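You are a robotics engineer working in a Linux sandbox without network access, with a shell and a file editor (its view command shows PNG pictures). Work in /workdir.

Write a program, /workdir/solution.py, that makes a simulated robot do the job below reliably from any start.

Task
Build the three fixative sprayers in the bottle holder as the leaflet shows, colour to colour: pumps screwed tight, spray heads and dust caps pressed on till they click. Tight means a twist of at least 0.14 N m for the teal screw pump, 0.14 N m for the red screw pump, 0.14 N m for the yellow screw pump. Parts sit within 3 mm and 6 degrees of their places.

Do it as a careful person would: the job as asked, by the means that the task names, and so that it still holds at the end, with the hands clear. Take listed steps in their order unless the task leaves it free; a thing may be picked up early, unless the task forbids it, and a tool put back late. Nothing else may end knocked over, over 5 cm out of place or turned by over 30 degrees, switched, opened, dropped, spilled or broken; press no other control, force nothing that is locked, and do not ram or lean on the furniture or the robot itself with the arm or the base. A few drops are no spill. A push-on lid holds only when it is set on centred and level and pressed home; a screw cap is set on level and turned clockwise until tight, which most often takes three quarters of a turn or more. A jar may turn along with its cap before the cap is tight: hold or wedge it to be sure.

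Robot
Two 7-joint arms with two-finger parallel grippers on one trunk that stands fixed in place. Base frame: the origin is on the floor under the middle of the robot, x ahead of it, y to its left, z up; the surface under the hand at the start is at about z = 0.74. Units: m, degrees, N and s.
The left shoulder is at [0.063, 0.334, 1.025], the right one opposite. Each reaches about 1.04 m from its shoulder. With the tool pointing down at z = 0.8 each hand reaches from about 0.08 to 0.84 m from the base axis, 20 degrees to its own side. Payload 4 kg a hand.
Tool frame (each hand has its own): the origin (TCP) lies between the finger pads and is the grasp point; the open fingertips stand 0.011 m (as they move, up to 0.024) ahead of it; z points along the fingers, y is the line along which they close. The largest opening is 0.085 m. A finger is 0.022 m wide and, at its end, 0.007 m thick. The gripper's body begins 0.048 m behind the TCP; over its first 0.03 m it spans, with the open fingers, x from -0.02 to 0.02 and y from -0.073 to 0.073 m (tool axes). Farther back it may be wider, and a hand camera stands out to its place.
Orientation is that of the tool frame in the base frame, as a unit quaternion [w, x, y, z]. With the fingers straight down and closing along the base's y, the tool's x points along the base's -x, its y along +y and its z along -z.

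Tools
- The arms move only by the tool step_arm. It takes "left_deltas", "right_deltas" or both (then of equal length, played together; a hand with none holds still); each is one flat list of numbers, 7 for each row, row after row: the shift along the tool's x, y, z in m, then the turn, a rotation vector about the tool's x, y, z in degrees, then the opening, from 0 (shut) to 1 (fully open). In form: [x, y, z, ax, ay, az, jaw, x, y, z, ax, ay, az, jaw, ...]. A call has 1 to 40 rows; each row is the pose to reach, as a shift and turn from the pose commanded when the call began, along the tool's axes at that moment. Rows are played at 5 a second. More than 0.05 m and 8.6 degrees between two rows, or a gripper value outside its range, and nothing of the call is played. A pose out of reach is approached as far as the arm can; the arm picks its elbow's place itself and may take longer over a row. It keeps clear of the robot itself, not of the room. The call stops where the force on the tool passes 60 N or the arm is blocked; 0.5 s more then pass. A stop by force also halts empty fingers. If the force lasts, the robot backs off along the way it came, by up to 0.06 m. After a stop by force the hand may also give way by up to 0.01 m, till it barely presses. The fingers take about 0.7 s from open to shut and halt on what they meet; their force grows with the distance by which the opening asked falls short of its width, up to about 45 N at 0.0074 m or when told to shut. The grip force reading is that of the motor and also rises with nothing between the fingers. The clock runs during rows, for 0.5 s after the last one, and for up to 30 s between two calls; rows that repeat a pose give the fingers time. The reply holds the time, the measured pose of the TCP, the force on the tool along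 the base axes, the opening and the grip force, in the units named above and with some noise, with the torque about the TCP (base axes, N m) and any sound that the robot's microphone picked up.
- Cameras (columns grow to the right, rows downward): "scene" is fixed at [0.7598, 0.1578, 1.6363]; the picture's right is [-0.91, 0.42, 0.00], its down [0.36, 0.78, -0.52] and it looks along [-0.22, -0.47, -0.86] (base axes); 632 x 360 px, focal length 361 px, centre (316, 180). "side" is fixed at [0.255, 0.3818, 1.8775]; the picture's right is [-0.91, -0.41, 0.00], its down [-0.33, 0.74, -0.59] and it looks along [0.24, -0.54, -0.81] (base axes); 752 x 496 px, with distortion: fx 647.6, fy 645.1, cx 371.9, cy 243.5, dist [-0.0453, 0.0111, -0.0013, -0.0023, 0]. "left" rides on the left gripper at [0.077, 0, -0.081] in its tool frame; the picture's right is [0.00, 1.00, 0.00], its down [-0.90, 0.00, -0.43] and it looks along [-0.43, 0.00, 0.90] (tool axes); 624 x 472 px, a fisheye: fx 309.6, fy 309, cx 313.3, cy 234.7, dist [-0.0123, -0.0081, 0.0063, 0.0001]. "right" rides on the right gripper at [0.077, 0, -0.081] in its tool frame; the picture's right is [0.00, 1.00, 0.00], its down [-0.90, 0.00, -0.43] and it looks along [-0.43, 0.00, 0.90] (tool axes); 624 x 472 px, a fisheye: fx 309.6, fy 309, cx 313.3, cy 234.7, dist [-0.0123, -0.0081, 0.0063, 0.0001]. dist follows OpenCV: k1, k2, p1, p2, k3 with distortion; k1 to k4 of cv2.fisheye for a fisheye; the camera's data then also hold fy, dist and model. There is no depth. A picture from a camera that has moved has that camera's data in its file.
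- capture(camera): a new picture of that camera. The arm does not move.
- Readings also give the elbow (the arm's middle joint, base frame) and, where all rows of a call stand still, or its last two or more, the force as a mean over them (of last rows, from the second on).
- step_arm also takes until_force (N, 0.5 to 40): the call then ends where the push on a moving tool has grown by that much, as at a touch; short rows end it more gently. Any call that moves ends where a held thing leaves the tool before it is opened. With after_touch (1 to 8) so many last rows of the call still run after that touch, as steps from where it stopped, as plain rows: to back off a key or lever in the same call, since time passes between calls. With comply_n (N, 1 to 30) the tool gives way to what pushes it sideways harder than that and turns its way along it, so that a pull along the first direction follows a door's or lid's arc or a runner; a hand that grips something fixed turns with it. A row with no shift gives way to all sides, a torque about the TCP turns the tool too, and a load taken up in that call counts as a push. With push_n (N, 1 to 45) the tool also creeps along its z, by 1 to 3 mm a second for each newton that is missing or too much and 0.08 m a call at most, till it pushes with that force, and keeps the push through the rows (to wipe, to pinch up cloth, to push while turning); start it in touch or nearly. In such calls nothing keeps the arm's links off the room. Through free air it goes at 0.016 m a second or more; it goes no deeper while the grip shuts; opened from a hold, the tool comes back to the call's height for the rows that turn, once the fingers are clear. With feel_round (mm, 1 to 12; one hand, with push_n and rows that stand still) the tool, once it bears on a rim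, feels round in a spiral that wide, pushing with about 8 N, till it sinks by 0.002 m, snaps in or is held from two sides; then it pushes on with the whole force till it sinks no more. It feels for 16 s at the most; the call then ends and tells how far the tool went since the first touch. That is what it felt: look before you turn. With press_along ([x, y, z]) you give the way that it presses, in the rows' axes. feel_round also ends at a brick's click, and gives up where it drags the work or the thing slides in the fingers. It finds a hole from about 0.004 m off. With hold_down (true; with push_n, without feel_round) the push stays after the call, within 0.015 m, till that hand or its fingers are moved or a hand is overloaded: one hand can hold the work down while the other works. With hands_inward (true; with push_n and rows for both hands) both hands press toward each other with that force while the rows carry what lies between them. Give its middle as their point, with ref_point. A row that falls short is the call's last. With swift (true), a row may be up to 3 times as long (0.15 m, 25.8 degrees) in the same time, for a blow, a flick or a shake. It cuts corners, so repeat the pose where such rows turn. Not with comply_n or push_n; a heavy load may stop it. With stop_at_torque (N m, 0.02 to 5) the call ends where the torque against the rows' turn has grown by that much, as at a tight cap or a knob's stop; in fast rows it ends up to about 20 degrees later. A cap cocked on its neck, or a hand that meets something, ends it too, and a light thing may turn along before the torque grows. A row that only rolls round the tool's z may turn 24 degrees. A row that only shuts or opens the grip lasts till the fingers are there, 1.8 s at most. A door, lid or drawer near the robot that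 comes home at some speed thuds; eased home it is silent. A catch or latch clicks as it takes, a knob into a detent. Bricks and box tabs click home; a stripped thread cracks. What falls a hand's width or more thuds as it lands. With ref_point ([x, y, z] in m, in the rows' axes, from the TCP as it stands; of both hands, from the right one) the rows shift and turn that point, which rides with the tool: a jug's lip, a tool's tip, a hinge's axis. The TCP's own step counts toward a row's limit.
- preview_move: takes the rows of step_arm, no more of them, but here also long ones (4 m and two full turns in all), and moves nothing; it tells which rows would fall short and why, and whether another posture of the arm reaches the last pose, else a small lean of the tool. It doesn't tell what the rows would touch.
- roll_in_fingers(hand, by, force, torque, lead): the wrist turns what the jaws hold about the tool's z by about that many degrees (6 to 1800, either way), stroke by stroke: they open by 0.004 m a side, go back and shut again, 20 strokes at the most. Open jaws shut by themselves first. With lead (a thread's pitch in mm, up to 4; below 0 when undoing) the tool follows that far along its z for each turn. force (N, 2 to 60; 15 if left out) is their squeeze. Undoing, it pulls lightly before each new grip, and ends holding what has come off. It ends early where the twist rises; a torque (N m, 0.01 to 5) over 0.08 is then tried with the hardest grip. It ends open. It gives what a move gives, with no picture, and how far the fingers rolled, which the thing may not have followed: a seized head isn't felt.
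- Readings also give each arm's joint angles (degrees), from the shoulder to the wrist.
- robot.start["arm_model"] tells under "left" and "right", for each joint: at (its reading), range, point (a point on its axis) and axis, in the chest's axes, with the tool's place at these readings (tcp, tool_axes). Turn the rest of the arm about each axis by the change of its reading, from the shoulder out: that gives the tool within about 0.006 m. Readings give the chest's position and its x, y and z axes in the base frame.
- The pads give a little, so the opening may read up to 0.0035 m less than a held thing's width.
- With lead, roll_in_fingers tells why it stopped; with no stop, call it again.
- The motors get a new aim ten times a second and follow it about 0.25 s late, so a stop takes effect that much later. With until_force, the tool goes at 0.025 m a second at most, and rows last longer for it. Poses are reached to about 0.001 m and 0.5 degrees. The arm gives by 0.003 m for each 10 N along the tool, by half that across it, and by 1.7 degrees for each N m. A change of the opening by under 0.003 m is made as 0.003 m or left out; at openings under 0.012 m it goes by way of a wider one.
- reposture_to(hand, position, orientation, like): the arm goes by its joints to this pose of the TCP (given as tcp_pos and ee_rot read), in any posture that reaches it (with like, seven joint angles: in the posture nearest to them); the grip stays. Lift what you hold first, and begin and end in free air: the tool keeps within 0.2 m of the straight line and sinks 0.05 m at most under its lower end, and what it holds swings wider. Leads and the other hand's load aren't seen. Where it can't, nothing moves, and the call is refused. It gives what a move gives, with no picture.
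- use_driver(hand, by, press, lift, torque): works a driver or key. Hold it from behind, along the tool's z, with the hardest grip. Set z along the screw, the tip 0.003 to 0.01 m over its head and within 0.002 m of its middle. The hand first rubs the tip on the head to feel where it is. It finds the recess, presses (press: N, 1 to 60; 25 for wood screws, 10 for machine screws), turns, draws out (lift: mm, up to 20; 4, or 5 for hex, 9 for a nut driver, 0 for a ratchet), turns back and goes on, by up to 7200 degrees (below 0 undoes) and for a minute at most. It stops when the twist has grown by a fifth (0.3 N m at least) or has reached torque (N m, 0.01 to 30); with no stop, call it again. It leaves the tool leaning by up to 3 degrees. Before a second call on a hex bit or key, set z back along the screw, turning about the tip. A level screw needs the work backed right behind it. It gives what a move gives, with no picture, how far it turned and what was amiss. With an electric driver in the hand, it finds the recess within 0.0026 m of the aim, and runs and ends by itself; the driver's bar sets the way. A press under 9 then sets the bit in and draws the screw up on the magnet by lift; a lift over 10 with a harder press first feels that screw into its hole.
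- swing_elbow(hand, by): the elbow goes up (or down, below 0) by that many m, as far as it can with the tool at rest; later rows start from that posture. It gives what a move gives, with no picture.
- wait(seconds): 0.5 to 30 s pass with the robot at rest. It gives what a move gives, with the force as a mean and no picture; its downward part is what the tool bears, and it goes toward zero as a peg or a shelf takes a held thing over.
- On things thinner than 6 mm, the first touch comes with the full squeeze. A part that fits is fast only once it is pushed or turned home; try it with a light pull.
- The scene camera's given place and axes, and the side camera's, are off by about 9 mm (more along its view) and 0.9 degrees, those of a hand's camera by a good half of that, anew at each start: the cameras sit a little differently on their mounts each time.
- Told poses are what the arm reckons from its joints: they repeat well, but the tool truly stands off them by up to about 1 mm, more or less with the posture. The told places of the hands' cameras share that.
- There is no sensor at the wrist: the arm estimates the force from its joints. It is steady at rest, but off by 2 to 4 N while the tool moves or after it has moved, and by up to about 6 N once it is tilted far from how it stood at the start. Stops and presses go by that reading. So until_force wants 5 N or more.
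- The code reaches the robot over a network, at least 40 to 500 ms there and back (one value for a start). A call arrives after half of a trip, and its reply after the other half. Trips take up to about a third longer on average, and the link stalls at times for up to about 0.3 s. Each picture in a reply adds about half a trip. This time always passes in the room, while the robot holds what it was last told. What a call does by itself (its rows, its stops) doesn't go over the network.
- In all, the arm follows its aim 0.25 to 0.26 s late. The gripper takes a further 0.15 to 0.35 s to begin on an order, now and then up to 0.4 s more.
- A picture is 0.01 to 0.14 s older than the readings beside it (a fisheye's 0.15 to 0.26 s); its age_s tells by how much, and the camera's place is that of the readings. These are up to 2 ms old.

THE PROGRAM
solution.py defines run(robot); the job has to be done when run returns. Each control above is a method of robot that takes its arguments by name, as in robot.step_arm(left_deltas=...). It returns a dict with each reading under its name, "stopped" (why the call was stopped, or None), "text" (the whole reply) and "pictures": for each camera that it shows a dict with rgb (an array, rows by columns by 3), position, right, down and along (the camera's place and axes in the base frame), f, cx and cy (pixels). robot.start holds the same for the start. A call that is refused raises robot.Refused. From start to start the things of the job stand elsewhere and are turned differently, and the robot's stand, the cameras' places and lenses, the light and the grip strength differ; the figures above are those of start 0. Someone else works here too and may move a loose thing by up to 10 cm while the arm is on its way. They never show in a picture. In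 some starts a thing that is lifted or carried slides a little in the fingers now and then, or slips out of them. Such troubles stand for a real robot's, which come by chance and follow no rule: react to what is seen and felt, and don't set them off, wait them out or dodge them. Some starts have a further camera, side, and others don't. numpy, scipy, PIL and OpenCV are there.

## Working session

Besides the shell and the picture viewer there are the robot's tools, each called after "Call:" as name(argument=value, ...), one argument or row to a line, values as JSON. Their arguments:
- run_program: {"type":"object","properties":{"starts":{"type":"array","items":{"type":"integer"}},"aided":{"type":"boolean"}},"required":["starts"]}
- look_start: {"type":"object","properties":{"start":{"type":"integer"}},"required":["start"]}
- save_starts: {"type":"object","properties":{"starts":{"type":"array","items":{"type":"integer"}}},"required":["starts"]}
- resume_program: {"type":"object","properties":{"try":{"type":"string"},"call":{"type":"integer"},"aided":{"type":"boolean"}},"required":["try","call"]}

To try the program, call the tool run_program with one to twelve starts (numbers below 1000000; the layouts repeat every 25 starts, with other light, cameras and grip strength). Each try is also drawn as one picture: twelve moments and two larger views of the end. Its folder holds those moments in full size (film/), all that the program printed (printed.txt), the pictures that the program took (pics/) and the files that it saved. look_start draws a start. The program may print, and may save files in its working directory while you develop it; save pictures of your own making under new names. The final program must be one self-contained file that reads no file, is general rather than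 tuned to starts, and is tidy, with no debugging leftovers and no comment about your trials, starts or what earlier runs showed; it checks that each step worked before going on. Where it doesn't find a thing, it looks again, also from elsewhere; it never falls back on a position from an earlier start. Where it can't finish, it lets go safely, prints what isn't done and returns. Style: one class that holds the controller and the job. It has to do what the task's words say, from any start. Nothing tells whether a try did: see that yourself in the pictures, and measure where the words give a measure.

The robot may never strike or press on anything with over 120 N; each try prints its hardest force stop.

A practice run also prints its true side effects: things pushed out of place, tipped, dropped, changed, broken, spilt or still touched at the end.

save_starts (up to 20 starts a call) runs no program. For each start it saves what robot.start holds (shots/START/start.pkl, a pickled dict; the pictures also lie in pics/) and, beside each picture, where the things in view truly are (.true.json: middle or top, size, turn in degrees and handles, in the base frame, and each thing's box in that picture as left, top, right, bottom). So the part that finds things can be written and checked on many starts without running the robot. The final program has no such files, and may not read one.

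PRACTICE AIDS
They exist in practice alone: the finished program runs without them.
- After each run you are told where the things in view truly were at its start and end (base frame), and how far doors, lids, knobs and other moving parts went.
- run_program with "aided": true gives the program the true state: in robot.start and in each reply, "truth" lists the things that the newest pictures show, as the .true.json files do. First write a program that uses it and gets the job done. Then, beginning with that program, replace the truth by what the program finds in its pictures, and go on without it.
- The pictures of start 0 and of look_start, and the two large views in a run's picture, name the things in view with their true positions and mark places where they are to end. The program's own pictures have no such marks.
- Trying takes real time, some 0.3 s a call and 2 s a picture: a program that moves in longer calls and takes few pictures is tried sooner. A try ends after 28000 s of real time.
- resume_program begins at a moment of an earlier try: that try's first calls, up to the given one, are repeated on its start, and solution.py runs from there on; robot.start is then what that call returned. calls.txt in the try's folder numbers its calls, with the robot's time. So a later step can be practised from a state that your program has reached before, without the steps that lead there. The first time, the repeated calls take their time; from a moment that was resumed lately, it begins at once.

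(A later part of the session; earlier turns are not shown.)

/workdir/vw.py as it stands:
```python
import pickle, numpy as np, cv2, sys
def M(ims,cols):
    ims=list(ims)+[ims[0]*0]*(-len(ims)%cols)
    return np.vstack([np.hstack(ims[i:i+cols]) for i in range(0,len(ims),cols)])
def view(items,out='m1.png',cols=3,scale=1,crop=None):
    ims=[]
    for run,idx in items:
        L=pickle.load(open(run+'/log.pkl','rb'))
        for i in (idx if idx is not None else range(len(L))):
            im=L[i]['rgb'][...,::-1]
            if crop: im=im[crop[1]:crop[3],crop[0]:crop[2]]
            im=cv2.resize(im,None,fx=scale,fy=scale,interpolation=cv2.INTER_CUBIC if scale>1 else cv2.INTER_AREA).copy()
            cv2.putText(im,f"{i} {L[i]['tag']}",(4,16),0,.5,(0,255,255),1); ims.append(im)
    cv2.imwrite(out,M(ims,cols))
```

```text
truly, at the end (base frame, m): small teal bottle middle [0.5, -0.103, 0.796], turned 76.0 degrees; small red bottle middle [0.586, 0.039, 0.796], turned 88.0 degrees; small yellow bottle middle [0.606, -0.051, 0.796], turned 0.0 degrees; teal screw pump middle [0.716, -0.441, 0.753], turned 59.0 degrees; teal spray head middle [0.698, -0.187, 0.748], turned 89.0 degrees; teal dust cap middle [0.522, -0.637, 0.754], turned -15.0 degrees; red screw pump middle [0.568, -0.633, 0.753], turned 132.0 degrees; red spray head middle [0.669, -0.061, 0.748], turned 113.0 degrees; red dust cap middle [0.673, -0.257, 0.754], turned -13.0 degrees; yellow screw pump middle [0.663, -0.373, 0.753], turned -23.0 degrees; yellow spray head middle [0.721, -0.238, 0.748], turned -31.0 degrees; yellow dust cap middle [0.496, -0.179, 0.754], turned -75.0 degrees; sprayer leaflet middle [0.883, -0.29, 0.873], turned -90.0 degrees; pump stand middle [0.572, -0.579, 0.786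], turned -16.0 degrees; ledge rail middle [0.634, 0.295, 0.766], turned 0.0 degrees; easel base middle [0.61, 0.5, 0.755], turned -90.0 degrees
[0.4, -0.5, -1.9] T [0.11, 0.08, 0.03] w 0.0853 0.0 q [-40, 34, -18, 68, 4, 66, 24] None []
 r 27.5 [0.5795, -0.55, 1.02] F [-0.9, 0.2, -0.8] T [-0.01, -0.16, -0.02] w 0.0853 0.0 q [-38, 40, -34, 59, 21, 86, 100] None []
 r 30.5 [0.5809, -0.2791, 1.0208] F [-0.3, -1.3, -1.9] T [0.12, 0.03, 0.01] w 0.0853 0.1 q [-14, 35, -36, 69, 20, 82, 70] None []
 r 33.6 [0.5605, -0.02, 1.0194] F [0.4, -1.8, -1.0] T [0.25, -0.02, -0.04] w 0.0853 0.0 q [18, 44, -34, 51, 23, 90, 46] None []
 r 36.4 [0.6206, -0.2076, 0.9316] F [-0.1, -1.4, -1.2] T [0.27, 0.08, -0.09] w 0.0853 0.1 q [11, 49, -26, 60, 36, 86, 53] None []
 r 41.4 [0.5868, -0.3182, 0.963] F [-0.6, -0.8, -0.2] T [0.18, -0.08, 0.1] w 0.0853 0.0 q [-9, 20, -14, 105, 12, 31, -12] None []
 r 46.3 [0.6199, -0.4353, 0.9314] F [-0.7, 1.1, -1.3] T [-0.13, 0.1, 0.01] w 0.0853 0.0 q [-21, 45, -1, 63, -18, 80, -65] None []
 r 49.5 [0.6213, -0.2534, 0.955] F [0.4, -1.3, -0.7] T [-0.01, 0.14, -0.18] w 0.0853 0.1 q [33, 49, 20, 59, 18, 85, -111] None []
--------------------------------------------------------------------------------------------------------------------------------------------------------------------------------------------------------------------------------------------------------------------------------------------------------------------------------------------------------------------------------------------------------------------------------------------------------------------------------------------------------------------------------------------------------------------------------------------------------------------------------------------------------------------------------------------------------------------------------------------------------------------------------------------------------------------------------------------------------------------------------------------------------------------------------------------------------------------------------------------------------------------------------------------------------------------------------------------------------------------------------------------------------------------------------------------------------------------------------------------------------------------------------------------------------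----------------------------------------------------------------------------------------------------------------------------------------------------------------------------------------------------------------------------------------------------

start 3: the program ran to its end; ended at 42 s after 27 calls; force stops 0; side effects: none; picture: runs/018_start3/film.png
truly, at the start (base frame, m): small teal bottle middle [0.497, -0.216, 0.796], turned -31.0 degrees; small red bottle middle [0.404, -0.231, 0.796], turned 88.0 degrees; small yellow bottle middle [0.556, -0.006, 0.796], turned -4.0 degrees; teal screw pump middle [0.777, -0.588, 0.753], turned 71.0 degrees; teal spray head middle [0.7, -0.351, 0.748], turned -87.0 degrees; teal dust cap middle [0.69, -0.4, 0.754], turned -120.0 degrees; red screw pump middle [0.521, -0.582, 0.753], turned -8.0 degrees; red spray head middle [0.408, -0.074, 0.748], turned -164.0 degrees; red dust cap middle [0.704, -0.268, 0.754], turned 35.0 degrees; yellow screw pump middle [0.567, -0.69, 0.753], turned 95.0 degrees; yellow spray head middle [0.436, -0.302, 0.748], turned 3.0 degrees; yellow dust cap middle [0.695, -0.497, 0.754], turned 19.0 degrees; pump stand middle [0.63, -0.608, 0.786], turned 0.0 degrees; red hand rest stick middle [0.634, 0.071, 0.758], turned 0.0 degrees; dust trough middle [0.634, 0.128, 0.763], turned 0.0 degrees; grey batten rest middle [0.635, 0.16, 0.749], turned -90.0 degrees
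truly, at the end (base frame, m): small teal bottle middle [0.497, -0.216, 0.796], turned -31.0 degrees; small red bottle middle [0.404, -0.231, 0.796], turned 88.0 degrees; small yellow bottle middle [0.556, -0.006, 0.796], turned -4.0 degrees; teal screw pump middle [0.777, -0.588, 0.753], turned 71.0 degrees; teal spray head middle [0.7, -0.351, 0.748], turned -87.0 degrees; teal dust cap middle [0.69, -0.4, 0.754], turned -120.0 degrees; red screw pump middle [0.521, -0.582, 0.753], turned -8.0 degrees; red spray head middle [0.408, -0.074, 0.748], turned -164.0 degrees; red dust cap middle [0.704, -0.268, 0.754], turned 35.0 degrees; yellow screw pump middle [0.567, -0.69, 0.753], turned 95.0 degrees; yellow spray head middle [0.436, -0.302, 0.748], turned 3.0 degrees; yellow dust cap middle [0.695, -0.497, 0.754], turned 19.0 degrees; sprayer leaflet middle [0.879, -0.331, 0.873], turned -92.0 degrees; red hand rest stick middle [0.634, 0.071, 0.758], turned 0.0 degrees; easel base middle [0.61, 0.45, 0.755], turned -90.0 degrees; pump stand middle [0.63, -0.608, 0.786], turned 0.0 degrees
195] F [-0.2, 1.5, 0.4] T [-0.21, -0.08, -0.01] w 0.0851 0.0 q [-43, 35, -24, 68, 7, 66, 23] None []
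 r 24.4 [0.5804, -0.5498, 1.02] F [0.7, -0.6, 0.6] T [0.12, 0.04, 0.05] w 0.0851 0.1 q [-40, 42, -40, 57, 26, 88, 97] None []
 r 26.9 [0.5797, -0.279, 1.0204] F [0.4, 0.9, 0.4] T [-0.28, -0.03, 0.03] w 0.0851 0.0 q [-16, 36, -42, 69, 23, 83, 68] None []
 r 29.4 [0.5593, -0.0205, 1.0189] F [1.1, -0.1, 0.7] T [-0.02, 0.22, -0.01] w 0.0851 0.0 q [17, 45, -39, 52, 27, 90, 44] None []
 r 31.8 [0.6202, -0.2066, 0.9306] F [0.6, 1.6, 0.0] T [-0.24, 0.02, -0.05] w 0.0851 0.1 q [9, 50, -30, 60, 39, 88, 52] None []
 r 35.4 [0.5867, -0.3202, 0.9639] F [1.4, 1.3, 0.4] T [-0.3, 0.1, -0.01] w 0.0851 0.0 q [-14, 20, -19, 105, 15, 31, -15] None []
 r 39.2 [0.6202, -0.4333, 0.9301] F [1.8, 0.2, 1.6] T [-0.17, 0.29, 0.18] w 0.0851 0.1 q [-23, 46, -6, 63, -15, 78, -67] None []
 r 41.8 [0.6203, -0.2532, 0.9565] F [2.0, 2.0, -1.3] T [-0.42, 0.18, -0.28] w 0.0851 0.1 q [30, 49, 14, 59, 22, 87, -114] None []
------------------------------------------------------------------------------------------------------------------------------------------------------------------------------------------------------------------------------------------------------------------------------------------------------------------------------------------------------------------------------------------------------------------------------------------------------------------------------------------------------------------------------------------------------------------------------------------------------------------------------------------------------------------------------------------------------------------------------------------------------------------------------------------------------------------------------------------------------------------------------------------------------------------------------------------------------------------------------------------------------------------------------------------------------------------------------------------------------------------------------------------------------------------------------------------------------------------------------------------------------------------------------------------------------------------------------------------------------------------------------------------------------------------------------------------------------------------------------------------------------------------------------------------------------------

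start 5: the program ran to its end; ended at 39 s after 27 calls; force stops 0; side effects: none; picture: runs/018_start5/film.png
truly, at the start (base frame, m): small teal bottle middle [0.478, -0.013, 0.796], turned 173.0 degrees; small red bottle middle [0.722, -0.101, 0.796], turned -159.0 degrees; small yellow bottle middle [0.46, -0.201, 0.796], turned 19.0 degrees; teal screw pump middle [0.695, -0.375, 0.753], turned -68.0 degrees; teal spray head middle [0.631, 0.017, 0.748], turned 174.0 degrees; teal dust cap middle [0.651, -0.645, 0.754], turned -60.0 degrees; red screw pump middle [0.477, -0.306, 0.753], turned 11.0 degrees; red spray head middle [0.663, -0.163, 0.748], turned -63.0 degrees; red dust cap middle [0.711, -0.233, 0.754], turned -129.0 degrees; yellow screw pump middle [0.702, -0.438, 0.753], turned -129.0 degrees; yellow spray head middle [0.587, 0.051, 0.748], turned -117.0 degrees; yellow dust cap middle [0.741, -0.298, 0.754], turned 175.0 degrees; pump stand middle [0.63, -0.558, 0.786], turned 0.0 degrees; red hand rest stick middle [0.634, 0.121, 0.758], turned 0.0 degrees; dust trough middle [0.634, 0.178, 0.763], turned 0.0 degrees; grey batten rest middle [0.634, 0.21, 0.749], turned -90.0 degrees
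truly, at the end (base frame, m): small teal bottle middle [0.478, -0.013, 0.796], turned 173.0 degrees; small red bottle middle [0.722, -0.101, 0.796], turned -159.0 degrees; small yellow bottle middle [0.46, -0.201, 0.796], turned 19.0 degrees; teal screw pump middle [0.695, -0.375, 0.753], turned -68.0 degrees; teal spray head middle [0.631, 0.017, 0.748], turned 174.0 degrees; teal dust cap middle [0.651, -0.645, 0.754], turned -60.0 degrees; red screw pump middle [0.477, -0.306, 0.753], turned 11.0 degrees; red spray head middle [0.663, -0.163, 0.748], turned -63.0 degrees; red dust cap middle [0.711, -0.233, 0.754], turned -129.0 degrees; yellow screw pump middle [0.702, -0.438, 0.753], turned -129.0 degrees; yellow spray head middle [0.587, 0.051, 0.748], turned -117.0 degrees; yellow dust cap middle [0.741, -0.298, 0.754], turned 175.0 degrees; sprayer leaflet middle [0.878, -0.214, 0.873], turned -91.0 degrees; pump stand middle [0.63, -0.558, 0.786], turned 0.0 degrees; ledge rail middle [0.634, 0.295, 0.766], turned 0.0 degrees; easel base middle [0.609, 0.5, 0.755], turned -90.0 degrees
, -0.7, 0.8] T [-0.09, 0.11, -0.1] w 0.0853 0.0 q [-16, 34, 27, 69, -26, 70, 44] None []
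 r 22.6 [0.5804, -0.5489, 1.0189] F [0.2, -0.5, -0.4] T [0.05, 0.25, -0.02] w 0.0853 0.2 q [-18, 37, 10, 60, -6, 84, 117] None []
 r 25.0 [0.5795, -0.2802, 1.0209] F [-1.8, 0.0, -0.6] T [-0.05, -0.31, -0.07] w 0.0853 0.0 q [10, 30, 7, 70, -4, 80, 87] None []
 r 27.4 [0.5587, -0.0203, 1.0208] F [-1.4, -0.1, -0.7] T [-0.29, -0.26, -0.24] w 0.0853 0.1 q [34, 40, 5, 53, -4, 87, 60] None []
 r 29.5 [0.6207, -0.2068, 0.9305] F [-0.4, -0.8, -0.1] T [0.01, -0.06, -0.16] w 0.0853 0.1 q [28, 47, 13, 61, 9, 80, 70] None []
 r 33.0 [0.5869, -0.3188, 0.9649] F [-1.2, 0.2, 1.1] T [-0.27, 0.05, -0.16] w 0.0853 0.1 q [23, 20, 28, 106, -18, 32, 15] None []
 r 36.4 [0.6196, -0.4343, 0.9301] F [-0.9, 1.5, -1.1] T [-0.33, 0.0, -0.07] w 0.0853 0.0 q [-4, 49, 38, 64, -44, 89, -50] None []
 r 38.9 [0.6207, -0.2532, 0.9559] F [-1.4, -0.3, -0.3] T [-0.11, -0.1, -0.06] w 0.0853 0.2 q [48, 58, 60, 60, -13, 84, -92] None []
--------------------------------------------------------------------------------------------------------------------------------------------------------------------------------------------------------------------------------------------------------------------------------------------------------------------------------------------------------------------------------------------------------------------------------------------------------------------------------------------------------------------------------------------------------------------------------------------------------------------------------------------------------------------------------------------------------------------------------------------------------------------------------------------------------------------------------------------------------------------------------------------------------------------------------------------------------------------------------------------------------------------------------------------------------------------------------------------------------------------------------------------------------------------------------------------------------------------------------------------------------------------------------------------------------------------------------------------------------------------------------------------------------------------------------------------------------------------------------------------------------------------------------------------------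----------

start 6: the program ran to its end; ended at 49 s after 27 calls; force stops 0; side effects: none; picture: runs/018_start6/film.png
truly, at the start (base frame, m): small teal bottle middle [0.52, -0.255, 0.796], turned -54.0 degrees; small red bottle middle [0.511, -0.003, 0.796], turned 148.0 degrees; small yellow bottle middle [0.663, 0.036, 0.796], turned 150.0 degrees; teal screw pump middle [0.523, -0.407, 0.753], turned 85.0 degrees; teal spray head middle [0.73, -0.231, 0.748], turned -113.0 degrees; teal dust cap middle [0.752, -0.187, 0.754], turned -112.0 degrees; red screw pump middle [0.515, -0.551, 0.753], turned 155.0 degrees; red spray head middle [0.723, -0.133, 0.748], turned -19.0 degrees; red dust cap middle [0.546, -0.354, 0.754], turned -66.0 degrees; yellow screw pump middle [0.637, -0.496, 0.753], turned 82.0 degrees; yellow spray head middle [0.618, -0.117, 0.748], turned 149.0 degrees; yellow dust cap middle [0.597, -0.329, 0.754], turned -5.0 degrees; red hand rest stick middle [0.684, 0.121, 0.758], turned 0.0 degrees; pump stand middle [0.68, -0.558, 0.786], turned 0.0 degrees; dust trough middle [0.684, 0.178, 0.763], turned 0.0 degrees; grey batten rest middle [0.685, 0.21, 0.749], turned -90.0 degrees
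truly, at the end (base frame, m): small teal bottle middle [0.52, -0.255, 0.796], turned -54.0 degrees; small red bottle middle [0.511, -0.003, 0.796], turned 148.0 degrees; small yellow bottle middle [0.663, 0.036, 0.796], turned 150.0 degrees; teal screw pump middle [0.523, -0.407, 0.753], turned 85.0 degrees; teal spray head middle [0.73, -0.231, 0.748], turned -113.0 degrees; teal dust cap middle [0.752, -0.187, 0.754], turned -112.0 degrees; red screw pump middle [0.515, -0.551, 0.753], turned 155.0 degrees; red spray head middle [0.723, -0.133, 0.748], turned -19.0 degrees; red dust cap middle [0.546, -0.354, 0.754], turned -66.0 degrees; yellow screw pump middle [0.637, -0.496, 0.753], turned 82.0 degrees; yellow spray head middle [0.618, -0.117, 0.748], turned 149.0 degrees; yellow dust cap middle [0.597, -0.329, 0.754], turned -5.0 degrees; sprayer leaflet middle [0.933, -0.29, 0.873], turned -90.0 degrees; pump stand middle [0.68, -0.558, 0.786], turned 0.0 degrees; ledge rail middle [0.684, 0.295, 0.766], turned 0.0 degrees; red hand rest stick middle [0.684, 0.121, 0.758], turned 0.0 degrees
1.0198] F [-0.7, -0.6, 0.2] T [0.14, -0.09, 0.14] w 0.0853 0.0 q [-39, 34, -16, 68, 2, 66, 26] None []
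 r 28.1 [0.5802, -0.55, 1.02] F [0.0, 0.1, 0.6] T [-0.04, -0.1, 0.02] w 0.0853 0.0 q [-38, 40, -33, 59, 21, 86, 100] None []
 r 31.2 [0.5793, -0.2798, 1.02] F [0.7, -0.4, 1.4] T [0.05, 0.04, 0.1] w 0.0853 0.0 q [-12, 35, -34, 69, 18, 82, 71] None []
 r 34.4 [0.5588, -0.02, 1.0208] F [-0.7, -0.3, 0.5] T [0.01, -0.16, -0.06] w 0.0853 0.0 q [19, 44, -32, 52, 22, 89, 46] None []
 r 37.3 [0.6205, -0.2064, 0.9304] F [0.5, 0.2, 1.0] T [-0.07, -0.07, -0.02] w 0.0853 0.1 q [12, 49, -24, 60, 35, 86, 54] None []
 r 41.5 [0.5873, -0.3206, 0.9641] F [-1.1, 0.1, 0.8] T [0.16, 0.09, -0.09] w 0.0853 0.0 q [-8, 20, -13, 105, 10, 31, -11] None []
 r 45.6 [0.6196, -0.4333, 0.9301] F [0.3, -1.2, 1.4] T [0.21, 0.08, 0.05] w 0.0853 0.1 q [-20, 46, 1, 63, -20, 80, -64] None []
 r 48.8 [0.6206, -0.2532, 0.9546] F [-0.4, -0.1, -0.1] T [-0.2, -0.21, 0.02] w 0.0853 0.2 q [34, 50, 22, 59, 17, 85, -111] None []
------------------------------------------------------------------------------------------------------------------------------------------------------------------------------------------------------------------------------------------------------------------------------------------------------------------------------------------------------------------------------------------------------------------------------------------------------------------------------------------------------------------------------------------------------------------------------------------------------------------------------------------------------------------------------------------------------------------------------------------------------------------------------------------------------------------------------------------------------------------------------------------------------------------------------------------------------------------------------------------------------------------------------------------------------------------------------------------------------------------------------------------------------------------------------------------------------------------------------------------------------------------------------------------------------------------------------------------------------------------------------------------------------------------------------------------------------------------------------------------------------------------------------------------------------------

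start 7: the program ran to its end; ended at 39 s after 27 calls; force stops 0; side effects: none; picture: runs/018_start7/film.png
truly, at the start (base frame, m): small teal bottle middle [0.434, -0.199, 0.796], turned 42.0 degrees; small red bottle middle [0.534, -0.119, 0.796], turned -3.0 degrees; small yellow bottle middle [0.678, -0.027, 0.796], turned -129.0 degrees; teal screw pump middle [0.638, -0.461, 0.753], turned 55.0 degrees; teal spray head middle [0.564, -0.389, 0.748], turned -115.0 degrees; teal dust cap middle [0.572, -0.479, 0.754], turned 24.0 degrees; red screw pump middle [0.558, -0.651, 0.753], turned 139.0 degrees; red spray head middle [0.571, -0.182, 0.748], turned -100.0 degrees; red dust cap middle [0.716, -0.372, 0.754], turned 1.0 degrees; yellow screw pump middle [0.803, -0.401, 0.753], turned 8.0 degrees; yellow spray head middle [0.513, -0.301, 0.748], turned 157.0 degrees; yellow dust cap middle [0.776, -0.251, 0.754], turned 156.0 degrees; red hand rest stick middle [0.684, 0.121, 0.758], turned 0.0 degrees; pump stand middle [0.656, -0.586, 0.786], turned 0.0 degrees; dust trough middle [0.684, 0.178, 0.763], turned 0.0 degrees; grey batten rest middle [0.685, 0.21, 0.749], turned -90.0 degrees
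truly, at the end (base frame, m): small teal bottle middle [0.434, -0.199, 0.796], turned 42.0 degrees; small red bottle middle [0.534, -0.119, 0.796], turned -3.0 degrees; small yellow bottle middle [0.678, -0.027, 0.796], turned -129.0 degrees; teal screw pump middle [0.638, -0.461, 0.753], turned 55.0 degrees; teal spray head middle [0.564, -0.389, 0.748], turned -115.0 degrees; teal dust cap middle [0.572, -0.479, 0.754], turned 24.0 degrees; red screw pump middle [0.558, -0.651, 0.753], turned 139.0 degrees; red spray head middle [0.571, -0.182, 0.748], turned -100.0 degrees; red dust cap middle [0.716, -0.372, 0.754], turned 1.0 degrees; yellow screw pump middle [0.803, -0.401, 0.753], turned 8.0 degrees; yellow spray head middle [0.513, -0.301, 0.748], turned 157.0 degrees; yellow dust cap middle [0.776, -0.251, 0.754], turned 156.0 degrees; sprayer leaflet middle [0.935, -0.304, 0.873], turned -90.0 degrees; pump stand middle [0.656, -0.586, 0.786], turned 0.0 degrees; ledge rail middle [0.684, 0.295, 0.766], turned 0.0 degrees; red hand rest stick middle [0.684, 0.121, 0.758], turned 0.0 degrees
209] F [0.8, -1.8, 1.7] T [0.39, 0.3, 0.12] w 0.0853 0.1 q [-46, 36, -30, 68, 12, 67, 20] None []
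 r 22.9 [0.5795, -0.5492, 1.0199] F [0.0, -0.7, 1.7] T [0.39, -0.01, 0.14] w 0.0853 0.1 q [-43, 43, -46, 59, 30, 88, 95] None []
 r 25.2 [0.5805, -0.2795, 1.0209] F [0.6, -1.8, 1.2] T [0.43, 0.05, -0.04] w 0.0853 0.0 q [-18, 38, -47, 69, 26, 84, 65] None []
 r 27.4 [0.5596, -0.0205, 1.0198] F [0.3, -0.1, 1.7] T [0.1, -0.06, 0.12] w 0.0853 0.0 q [16, 46, -42, 51, 29, 91, 43] None []
 r 29.5 [0.6201, -0.2066, 0.9306] F [-1.6, -1.0, 2.6] T [0.64, -0.12, 0.13] w 0.0853 0.0 q [8, 51, -35, 60, 43, 89, 50] None []
 r 33.0 [0.5876, -0.3202, 0.9651] F [0.0, -1.8, 0.9] T [0.56, 0.11, 0.06] w 0.0853 0.1 q [-17, 21, -25, 104, 20, 32, -19] None []
 r 36.4 [0.6201, -0.4328, 0.9298] F [2.1, -0.5, 1.9] T [0.15, 0.34, 0.27] w 0.0853 0.0 q [-26, 46, -11, 63, -12, 78, -69] None []
 r 38.9 [0.6203, -0.2539, 0.9549] F [-2.8, -0.2, 1.5] T [0.44, -0.29, 0.3] w 0.0853 0.0 q [28, 49, 9, 59, 25, 87, -116] None []
-----------------------------------------------------------------------------------------------------------------------------------------------------------------------------------------------------------------------------------------------------------------------------------------------------------------------------------------------------------------------------------------------------------------------------------------------------------------------------------------------------------------------------------------------------------------------------------------------------------------------------------------------------------------------------------------------------------------------------------------------------------------------------------------------------------------------------------------------------------------------------------------------------------------------------------------------------------------------------------------------------------------------------------------------------------------------------------------------------------------------------------------------------------------------------------------------------------------------------------------------------------------------------------------------------------------------------------------------------------------------------------------------------------------------------------------------------------------------------------------------------------------------------------------------------------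-

start 8: the program ran to its end; ended at 51 s after 27 calls; force stops 0; side effects: none; picture: runs/018_start8/film.png
truly, at the start (base frame, m): small teal bottle middle [0.732, -0.092, 0.796], turned -139.0 degrees; small red bottle middle [0.734, -0.377, 0.796], turned 108.0 degrees; small yellow bottle middle [0.664, -0.312, 0.796], turned -119.0 degrees; teal screw pump middle [0.561, -0.518, 0.753], turned -29.0 degrees; teal spray head middle [0.486, -0.396, 0.748], turned 174.0 degrees; teal dust cap middle [0.73, -0.456, 0.754], turned 153.0 degrees; red screw pump middle [0.67, -0.648, 0.753], turned -129.0 degrees; red spray head middle [0.527, -0.273, 0.748], turned 84.0 degrees; red dust cap middle [0.383, -0.597, 0.754], turned -175.0 degrees; yellow screw pump middle [0.708, -0.433, 0.753], turned -160.0 degrees; yellow spray head middle [0.507, -0.226, 0.748], turned 170.0 degrees; yellow dust cap middle [0.712, -0.51, 0.754], turned -65.0 degrees; red hand rest stick middle [0.634, 0.071, 0.758], turned 0.0 degrees; dust trough middle [0.634, 0.128, 0.763], turned 0.0 degrees; grey batten rest middle [0.634, 0.16, 0.749], turned -90.0 degrees; top rail middle [0.634, 0.188, 0.759], turned 0.0 degrees
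truly, at the end (base frame, m): small teal bottle middle [0.732, -0.092, 0.796], turned -139.0 degrees; small red bottle middle [0.734, -0.377, 0.796], turned 108.0 degrees; small yellow bottle middle [0.664, -0.312, 0.796], turned -119.0 degrees; teal screw pump middle [0.561, -0.518, 0.753], turned -29.0 degrees; teal spray head middle [0.486, -0.396, 0.748], turned 174.0 degrees; teal dust cap middle [0.73, -0.456, 0.754], turned 153.0 degrees; red screw pump middle [0.67, -0.648, 0.753], turned -129.0 degrees; red spray head middle [0.527, -0.273, 0.748], turned 84.0 degrees; red dust cap middle [0.383, -0.597, 0.754], turned -175.0 degrees; yellow screw pump middle [0.708, -0.433, 0.753], turned -160.0 degrees; yellow spray head middle [0.507, -0.226, 0.748], turned 170.0 degrees; yellow dust cap middle [0.712, -0.51, 0.754], turned -65.0 degrees; sprayer leaflet middle [0.883, -0.34, 0.873], turned -90.0 degrees; red hand rest stick middle [0.634, 0.071, 0.758], turned 0.0 degrees; easel base middle [0.609, 0.45, 0.755], turned -90.0 degrees; pump stand middle [0.63, -0.608, 0.786], turned 0.0 degrees
207] F [0.7, 0.5, -0.1] T [0.01, -0.07, -0.03] w 0.0852 0.1 q [-34, 33, -7, 69, -4, 66, 30] None []
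 r 28.7 [0.5799, -0.5497, 1.02] F [1.1, -0.1, 0.5] T [-0.11, 0.05, -0.07] w 0.0852 0.0 q [-34, 39, -23, 58, 14, 85, 104] None []
 r 31.9 [0.5802, -0.2794, 1.0199] F [1.5, -0.3, -0.9] T [0.05, 0.05, 0.03] w 0.0852 0.1 q [-9, 33, -27, 70, 14, 80, 74] None []
 r 35.2 [0.5591, -0.0205, 1.0202] F [-0.5, 0.7, 0.2] T [-0.14, -0.23, -0.1] w 0.0852 0.0 q [22, 43, -25, 52, 17, 89, 49] None []
 r 38.2 [0.6192, -0.2069, 0.9295] F [0.4, 1.3, -0.9] T [-0.53, 0.0, -0.09] w 0.0852 0.0 q [15, 48, -16, 61, 30, 84, 57] None []
 r 42.6 [0.5868, -0.3195, 0.9644] F [1.2, 1.2, -0.3] T [-0.25, -0.01, -0.17] w 0.0852 0.2 q [-3, 19, -6, 105, 6, 31, -7] None []
 r 47.0 [0.62, -0.4337, 0.9297] F [0.1, 0.9, 0.5] T [0.06, 0.06, 0.09] w 0.0852 0.1 q [-17, 46, 8, 63, -24, 81, -61] None []
 r 50.4 [0.6196, -0.2536, 0.9566] F [0.7, 0.1, -1.0] T [-0.42, -0.18, -0.39] w 0.0852 0.1 q [37, 50, 29, 60, 12, 84, -108] None []
------------------------------------------------------------------------------------------------------------------------------------------------------------------------------------------------------------------------------------------------------------------------------------------------------------------------------------------------------------------------------------------------------------------------------------------------------------------------------------------------------------------------------------------------------------------------------------------------------------------------------------------------------------------------------------------------------------------------------------------------------------------------------------------------------------------------------------------------------------------------------------------------------------------------------------------------------------------------------------------------------------------------------------------------------------------------------------------------------------------------------------------------------------------------------------------------------------------------------------------------------------------------------------------------------------------------------------------------------------------------------------------------------------------------------------------------------------------------------------------------------------------------------------------------------------
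
start 9: the program ran to its end; ended at 40 s after 27 calls; force stops 0; side effects: none; picture: runs/018_start9/film.png
truly, at the start (base frame, m): small teal bottle middle [0.722, -0.113, 0.796], turned 175.0 degrees; small red bottle middle [0.75, 0.012, 0.796], turned 119.0 degrees; small yellow bottle middle [0.585, -0.198, 0.796], turned -150.0 degrees; teal screw pump middle [0.773, -0.311, 0.753], turned 34.0 degrees; teal spray head middle [0.669, -0.473, 0.748], turned -33.0 degrees; teal dust cap middle [0.733, -0.21, 0.754], turned 24.0 degrees; red screw pump middle [0.715, -0.267, 0.753], turned 0.0 degrees; red spray head middle [0.485, -0.252, 0.748], turned 145.0 degrees; red dust cap middle [0.771, -0.433, 0.754], turned 17.0 degrees; yellow screw pump middle [0.682, -0.652, 0.753], turned -74.0 degrees; yellow spray head middle [0.674, -0.072, 0.748], turned 41.0 degrees; yellow dust cap middle [0.74, -0.485, 0.754], turned 109.0 degrees; pump stand middle [0.68, -0.558, 0.786], turned 0.0 degrees
truly, at the end (base frame, m): small teal bottle middle [0.722, -0.113, 0.796], turned 175.0 degrees; small red bottle middle [0.75, 0.012, 0.796], turned 119.0 degrees; small yellow bottle middle [0.585, -0.198, 0.796], turned -150.0 degrees; teal screw pump middle [0.773, -0.311, 0.753], turned 34.0 degrees; teal spray head middle [0.669, -0.473, 0.748], turned -33.0 degrees; teal dust cap middle [0.733, -0.21, 0.754], turned 24.0 degrees; red screw pump middle [0.715, -0.267, 0.753], turned 0.0 degrees; red spray head middle [0.485, -0.252, 0.748], turned 145.0 degrees; red dust cap middle [0.771, -0.433, 0.754], turned 17.0 degrees; yellow screw pump middle [0.682, -0.652, 0.753], turned -74.0 degrees; yellow spray head middle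 [0.674, -0.072, 0.748], turned 41.0 degrees; yellow dust cap middle [0.74, -0.485, 0.754], turned 109.0 degrees; sprayer leaflet middle [0.933, -0.29, 0.873], turned -90.0 degrees; pump stand middle [0.68, -0.558, 0.786], turned 0.0 degrees; ledge rail middle [0.684, 0.295, 0.766], turned 0.0 degrees; red hand rest stick middle [0.684, 0.121, 0.758], turned 0.0 degrees
 1.0201] F [-0.4, 0.0, -0.5] T [-0.05, 0.14, -0.13] w 0.0852 0.1 q [-25, 32, 10, 69, -15, 67, 38] None []
 r 23.1 [0.5801, -0.5494, 1.02] F [0.5, -0.7, -0.6] T [0.19, 0.29, 0.1] w 0.0852 0.2 q [-26, 37, -6, 59, 4, 84, 110] None []
 r 25.6 [0.5791, -0.2801, 1.0215] F [2.9, -0.9, -1.0] T [0.09, 0.57, -0.17] w 0.0852 0.1 q [0, 31, -10, 70, 5, 80, 81] None []
 r 28.1 [0.5606, -0.0193, 1.0194] F [0.0, -0.7, 0.0] T [0.13, 0.18, -0.3] w 0.0852 0.1 q [28, 41, -9, 52, 6, 87, 55] None []
 r 30.4 [0.6209, -0.2069, 0.9305] F [1.3, -1.2, -1.1] T [-0.17, 0.48, -0.08] w 0.0852 0.1 q [22, 46, -1, 61, 20, 81, 63] None []
 r 33.9 [0.5866, -0.3197, 0.9653] F [-0.1, 0.4, -0.1] T [-0.1, 0.27, -0.16] w 0.0852 0.1 q [10, 19, 11, 106, -6, 31, 4] None []
 r 37.5 [0.6199, -0.4339, 0.9298] F [0.8, -1.4, -0.8] T [0.29, 0.37, 0.18] w 0.0852 0.1 q [-9, 47, 24, 63, -35, 85, -55] None []
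 r 40.2 [0.6202, -0.2533, 0.9559] F [0.6, -1.1, -2.7] T [-0.22, 0.24, -0.05] w 0.0852 0.2 q [43, 53, 46, 60, 0, 83, -100] None []
------------------------------------------------------------------------------------------------------------------------------------------------------------------------------------------------------------------------------------------------------------------------------------------------------------------------------------------------------------------------------------------------------------------------------------------------------------------------------------------------------------------------------------------------------------------------------------------------------------------------------------------------------------------------------------------------------------------------------------------------------------------------------------------------------------------------------------------------------------------------------------------------------------------------------------------------------------------------------------------------------------------------------------------------------------------------------------------------------------------------------------------------------------------------------------------------------------------------------------------------------------------------------------------------------------------------------------------------------------------------------------------------------------------------------------------------------------------------------------------------------------------------------------------------------------

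start 10: the program ran to its end; ended at 47 s after 27 calls; force stops 0; side effects: none; picture: runs/018_start10/film.png
truly, at the start (base frame, m): small teal bottle middle [0.734, -0.167, 0.796], turned -27.0 degrees; small red bottle middle [0.612, -0.16, 0.796], turned 164.0 degrees; small yellow bottle middle [0.53, -0.332, 0.796], turned -142.0 degrees; teal screw pump middle [0.492, -0.516, 0.753], turned 36.0 degrees; teal spray head middle [0.668, -0.375, 0.748], turned -7.0 degrees; teal dust cap middle [0.736, -0.267, 0.754], turned -41.0 degrees; red screw pump middle [0.726, -0.498, 0.753], turned 18.0 degrees; red spray head middle [0.369, -0.19, 0.748], turned 136.0 degrees; red dust cap middle [0.664, -0.743, 0.754], turned 161.0 degrees; yellow screw pump middle [0.709, -0.337, 0.753], turned -179.0 degrees; yellow spray head middle [0.511, -0.022, 0.748], turned -5.0 degrees; yellow dust cap middle [0.648, -0.568, 0.754], turned -4.0 degrees; pump stand middle [0.63, -0.658, 0.786], turned 0.0 degrees; red hand rest stick middle [0.634, 0.021, 0.758], turned 0.0 degrees; dust trough middle [0.634, 0.078, 0.763], turned 0.0 degrees; grey batten rest middle [0.634, 0.11, 0.749], turned -90.0 degrees
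truly, at the end (base frame, m): small teal bottle middle [0.734, -0.167, 0.796], turned -27.0 degrees; small red bottle middle [0.612, -0.16, 0.796], turned 164.0 degrees; small yellow bottle middle [0.53, -0.332, 0.796], turned -142.0 degrees; teal screw pump middle [0.492, -0.516, 0.753], turned 36.0 degrees; teal spray head middle [0.668, -0.375, 0.748], turned -7.0 degrees; teal dust cap middle [0.736, -0.267, 0.754], turned -41.0 degrees; red screw pump middle [0.726, -0.498, 0.753], turned 18.0 degrees; red spray head middle [0.369, -0.19, 0.748], turned 136.0 degrees; red dust cap middle [0.664, -0.743, 0.754], turned 161.0 degrees; yellow screw pump middle [0.709, -0.337, 0.753], turned -179.0 degrees; yellow spray head middle [0.511, -0.022, 0.748], turned -5.0 degrees; yellow dust cap middle [0.648, -0.568, 0.754], turned -4.0 degrees; sprayer leaflet middle [0.883, -0.39, 0.873], turned -90.0 degrees; red hand rest stick middle [0.634, 0.021, 0.758], turned 0.0 degrees; easel base middle [0.609, 0.4, 0.755], turned -90.0 degrees; dust trough middle [0.634, 0.078, 0.763], turned 0.0 degrees
1.0198] F [0.7, 1.5, 1.6] T [-0.18, 0.11, -0.07] w 0.0852 0.0 q [-39, 33, -16, 69, 2, 66, 26] None []
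 r 26.7 [0.581, -0.549, 1.0202] F [0.8, 0.1, -0.8] T [0.04, 0.05, 0.14] w 0.0852 0.0 q [-38, 41, -33, 57, 21, 87, 100] None []
 r 29.5 [0.5789, -0.2801, 1.0188] F [1.3, 0.2, -0.2] T [0.0, 0.14, 0.09] w 0.0852 0.0 q [-13, 34, -34, 70, 19, 81, 71] None []
 r 32.5 [0.56, -0.0203, 1.0204] F [0.7, 1.1, -1.5] T [-0.13, 0.04, -0.04] w 0.0852 0.1 q [19, 44, -32, 51, 22, 90, 46] None []
 r 35.3 [0.6199, -0.2069, 0.9291] F [-0.1, -0.6, 1.4] T [0.25, -0.19, 0.05] w 0.0852 0.2 q [11, 49, -25, 60, 35, 86, 54] None []
 r 39.3 [0.5865, -0.3189, 0.9647] F [1.3, 1.7, 1.2] T [-0.07, 0.11, -0.18] w 0.0852 0.0 q [-8, 20, -13, 105, 11, 31, -12] None []
 r 43.5 [0.6203, -0.4338, 0.9293] F [0.2, 1.1, 0.0] T [-0.09, -0.01, 0.05] w 0.0852 0.1 q [-20, 46, 0, 63, -19, 80, -64] None []
 r 46.5 [0.6205, -0.2534, 0.9575] F [0.3, 1.3, 0.3] T [0.03, -0.09, 0.06] w 0.0852 0.0 q [34, 49, 21, 60, 17, 85, -111] None []
------------------------------------------------------------------------------------------------------------------------------------------------------------------------------------------------------------------------------------------------------------------------------------------------------------------------------------------------------------------------------------------------------------------------------------------------------------------------------------------------------------------------------------------------------------------------------------------------------------------------------------------------------------------------------------------------------------------------------------------------------------------------------------------------------------------------------------------------------------------------------------------------------------------------------------------------------------------------------------------------------------------------------------------------------------------------------------------------------------------------------------------------------------------------------------------------------------------------------------------------------------------------------------------------------------------------------------------------------------------------------------------------------------------------------------------------------------------------------------------------------------------------------------------------------------

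start 11: the program ran to its end; ended at 43 s after 27 calls; force stops 0; side effects: none; picture: runs/018_start11/film.png
truly, at the start (base frame, m): small teal bottle middle [0.524, -0.17, 0.796], turned 80.0 degrees; small red bottle middle [0.769, -0.17, 0.796], turned -2.0 degrees; small yellow bottle middle [0.746, 0.017, 0.796], turned -86.0 degrees; teal screw pump middle [0.555, -0.684, 0.753], turned -135.0 degrees; teal spray head middle [0.722, -0.183, 0.748], turned -27.0 degrees; teal dust cap middle [0.772, -0.361, 0.754], turned -44.0 degrees; red screw pump middle [0.568, -0.406, 0.753], turned 149.0 degrees; red spray head middle [0.834, -0.037, 0.748], turned 19.0 degrees; red dust cap middle [0.757, -0.46, 0.754], turned -19.0 degrees; yellow screw pump middle [0.615, -0.646, 0.753], turned -180.0 degrees; yellow spray head middle [0.727, -0.053, 0.748], turned 1.0 degrees; yellow dust cap middle [0.584, -0.109, 0.754], turned -139.0 degrees; pump stand middle [0.58, -0.591, 0.786], turned 23.0 degrees; red hand rest stick middle [0.684, 0.121, 0.758], turned 0.0 degrees; dust trough middle [0.684, 0.178, 0.763], turned 0.0 degrees; grey batten rest middle [0.684, 0.21, 0.749], turned -90.0 degrees
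truly, at the end (base frame, m): small teal bottle middle [0.524, -0.17, 0.796], turned 80.0 degrees; small red bottle middle [0.769, -0.17, 0.796], turned -2.0 degrees; small yellow bottle middle [0.746, 0.017, 0.796], turned -86.0 degrees; teal screw pump middle [0.555, -0.684, 0.753], turned -135.0 degrees; teal spray head middle [0.722, -0.183, 0.748], turned -27.0 degrees; teal dust cap middle [0.772, -0.361, 0.754], turned -44.0 degrees; red screw pump middle [0.568, -0.406, 0.753], turned 149.0 degrees; red spray head middle [0.834, -0.037, 0.748], turned 19.0 degrees; red dust cap middle [0.757, -0.46, 0.754], turned -19.0 degrees; yellow screw pump middle [0.615, -0.646, 0.753], turned -180.0 degrees; yellow spray head middle [0.727, -0.053, 0.748], turned 1.0 degrees; yellow dust cap middle [0.584, -0.109, 0.754], turned -139.0 degrees; sprayer leaflet middle [0.933, -0.29, 0.873], turned -90.0 degrees; pump stand middle [0.58, -0.591, 0.786], turned 23.0 degrees; ledge rail middle [0.684, 0.295, 0.766], turned 0.0 degrees; red hand rest stick middle [0.684, 0.121, 0.758], turned 0.0 degrees
194] F [-1.3, 1.1, 0.1] T [-0.04, -0.13, 0.0] w 0.0852 0.1 q [-29, 32, 2, 69, -10, 66, 34] None []
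 r 25.1 [0.5802, -0.5493, 1.0201] F [-1.3, 1.3, 0.1] T [-0.09, -0.25, 0.04] w 0.0852 0.1 q [-30, 38, -15, 59, 9, 85, 107] None []
 r 27.6 [0.5793, -0.2797, 1.0196] F [-0.4, 1.8, 0.3] T [-0.09, -0.19, 0.01] w 0.0852 0.1 q [-4, 32, -18, 70, 9, 80, 78] None []
 r 30.3 [0.5601, -0.0206, 1.0201] F [1.4, 2.4, 0.5] T [-0.24, 0.2, 0.01] w 0.0852 0.1 q [24, 42, -18, 52, 12, 88, 52] None []
 r 32.6 [0.6201, -0.2068, 0.9304] F [0.5, 2.6, -1.1] T [-0.28, 0.13, 0.1] w 0.0852 0.0 q [18, 47, -10, 60, 25, 83, 60] None []
 r 36.4 [0.5875, -0.3196, 0.9653] F [-1.4, 2.5, -2.2] T [-0.21, -0.2, -0.23] w 0.0852 0.0 q [5, 19, 5, 106, -1, 30, 0] None []
 r 40.1 [0.6201, -0.4334, 0.9297] F [-1.2, 2.2, -1.2] T [-0.22, -0.06, 0.03] w 0.0852 0.0 q [-13, 46, 17, 64, -30, 83, -57] None []
 r 42.8 [0.6208, -0.2535, 0.9565] F [-1.4, 1.3, -0.8] T [-0.17, -0.23, 0.17] w 0.0852 0.1 q [40, 52, 38, 60, 5, 84, -103] None []
------------------------------------------------------------------------------------------------------------------------------------------------------------------------------------------------------------------------------------------------------------------------------------------------------------------------------------------------------------------------------------------------------------------------------------------------------------------------------------------------------------------------------------------------------------------------------------------------------------------------------------------------------------------------------------------------------------------------------------------------------------------------------------------------------------------------------------------------------------------------------------------------------------------------------------------------------------------------------------------------------------------------------------------------------------------------------------------------------------------------------------------------------------------------------------------------------------------------------------------------------------------------------------------------------------------------------------------------------------------------------------------------------------------------------------------------------------------------------------------------------------------------------------------------------------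

start 24: the program ran to its end; ended at 51 s after 27 calls; force stops 0; side effects: none; picture: runs/018_start24/film.png
truly, at the start (base frame, m): small teal bottle middle [0.731, -0.184, 0.796], turned -52.0 degrees; small red bottle middle [0.573, -0.007, 0.796], turned 56.0 degrees; small yellow bottle middle [0.475, -0.323, 0.796], turned 170.0 degrees; teal screw pump middle [0.792, -0.299, 0.776], turned -29.0 degrees; teal spray head middle [0.775, 0.039, 0.748], turned -3.0 degrees; teal dust cap middle [0.441, -0.436, 0.754], turned 152.0 degrees; red screw pump middle [0.743, -0.469, 0.753], turned -179.0 degrees; red spray head middle [0.539, -0.129, 0.748], turned 13.0 degrees; red dust cap middle [0.713, -0.247, 0.754], turned -19.0 degrees; yellow screw pump middle [0.697, -0.237, 0.753], turned -13.0 degrees; yellow spray head middle [0.698, -0.315, 0.748], turned -89.0 degrees; yellow dust cap middle [0.534, -0.316, 0.754], turned -116.0 degrees; pump stand middle [0.63, -0.558, 0.786], turned 0.0 degrees; red hand rest stick middle [0.634, 0.121, 0.758], turned 0.0 degrees; dust trough middle [0.634, 0.178, 0.763], turned 0.0 degrees; grey batten rest middle [0.635, 0.21, 0.749], turned -90.0 degrees
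truly, at the end (base frame, m): small teal bottle middle [0.731, -0.184, 0.796], turned -52.0 degrees; small red bottle middle [0.573, -0.007, 0.796], turned 56.0 degrees; small yellow bottle middle [0.475, -0.323, 0.796], turned 170.0 degrees; teal screw pump middle [0.792, -0.299, 0.776], turned -29.0 degrees; teal spray head middle [0.775, 0.039, 0.748], turned -3.0 degrees; teal dust cap middle [0.441, -0.436, 0.754], turned 152.0 degrees; red screw pump middle [0.743, -0.469, 0.753], turned -179.0 degrees; red spray head middle [0.539, -0.129, 0.748], turned 13.0 degrees; red dust cap middle [0.713, -0.247, 0.754], turned -19.0 degrees; yellow screw pump middle [0.697, -0.237, 0.753], turned -13.0 degrees; yellow spray head middle [0.698, -0.315, 0.748], turned -89.0 degrees; yellow dust cap middle [0.534, -0.316, 0.754], turned -116.0 degrees; sprayer leaflet middle [0.884, -0.315, 0.873], turned -90.0 degrees; pump stand middle [0.63, -0.558, 0.786], turned 0.0 degrees; ledge rail middle [0.634, 0.295, 0.766], turned 0.0 degrees; easel base middle [0.61, 0.5, 0.755], turned -90.0 degrees
0.6007, -0.5998, 1.0198] F [1.2, -1.2, 0.0] T [0.13, 0.42, -0.01] w 0.0852 0.1 q [-25, 32, 10, 69, -14, 67, 37] None []
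 r 28.4 [0.5798, -0.5499, 1.02] F [1.3, -0.9, 0.1] T [0.13, 0.22, 0.19] w 0.0852 0.1 q [-27, 37, -9, 59, 5, 84, 110] None []
 r 31.5 [0.5801, -0.2791, 1.0195] F [1.7, 0.8, 0.2] T [-0.05, 0.22, 0.01] w 0.0852 0.1 q [0, 31, -10, 70, 5, 80, 81] None []
 r 34.8 [0.5604, -0.021, 1.0195] F [0.8, -0.9, 0.6] T [0.2, 0.11, -0.02] w 0.0852 0.2 q [27, 41, -11, 52, 8, 87, 54] None []
 r 37.9 [0.6206, -0.206, 0.9307] F [1.5, -0.5, 0.1] T [0.3, 0.35, -0.17] w 0.0852 0.1 q [20, 47, -4, 60, 21, 82, 62] None []
 r 42.2 [0.5874, -0.3201, 0.9646] F [1.2, 0.8, 0.1] T [0.04, 0.35, -0.1] w 0.0852 0.0 q [7, 19, 8, 106, -6, 30, 4] None []
 r 46.6 [0.6194, -0.434, 0.9295] F [0.1, 0.9, -0.2] T [0.04, 0.32, -0.04] w 0.0852 0.1 q [-10, 46, 22, 63, -34, 84, -56] None []
 r 50.0 [0.6207, -0.2529, 0.956] F [1.6, -0.9, 0.0] T [0.16, 0.18, -0.22] w 0.0852 0.1 q [42, 53, 44, 60, 1, 83, -101] None []
------------------------------------------------------------------------------------------------------------------------------------------------------------------------------------------------------------------------------------------------------------------------------------------------------------------------------------------------------------------------------------------------------------------------------------------------------------------------------------------------------------------------------------------------------------------------------------------------------------------------------------------------------------------------------------------------------------------------------------------------------------------------------------------------------------------------------------------------------------------------------------------------------------------------------------------------------------------------------------------------------------------------------------------------------------------------------------------------------------------------------------------------------------------------------------------------------------------------------------------------------------------------------------------------------------------------------------------------------------------------------------------------------------------------------------------------------------------------------------------------------------------------------------------------------------
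```

```bash
cd /workdir; python -c "
from vw import *
view([('runs/018_start24',list(range(13)))],cols=4,scale=0.75,crop=(0,0,624,400))"
```

```text
(no output)
```

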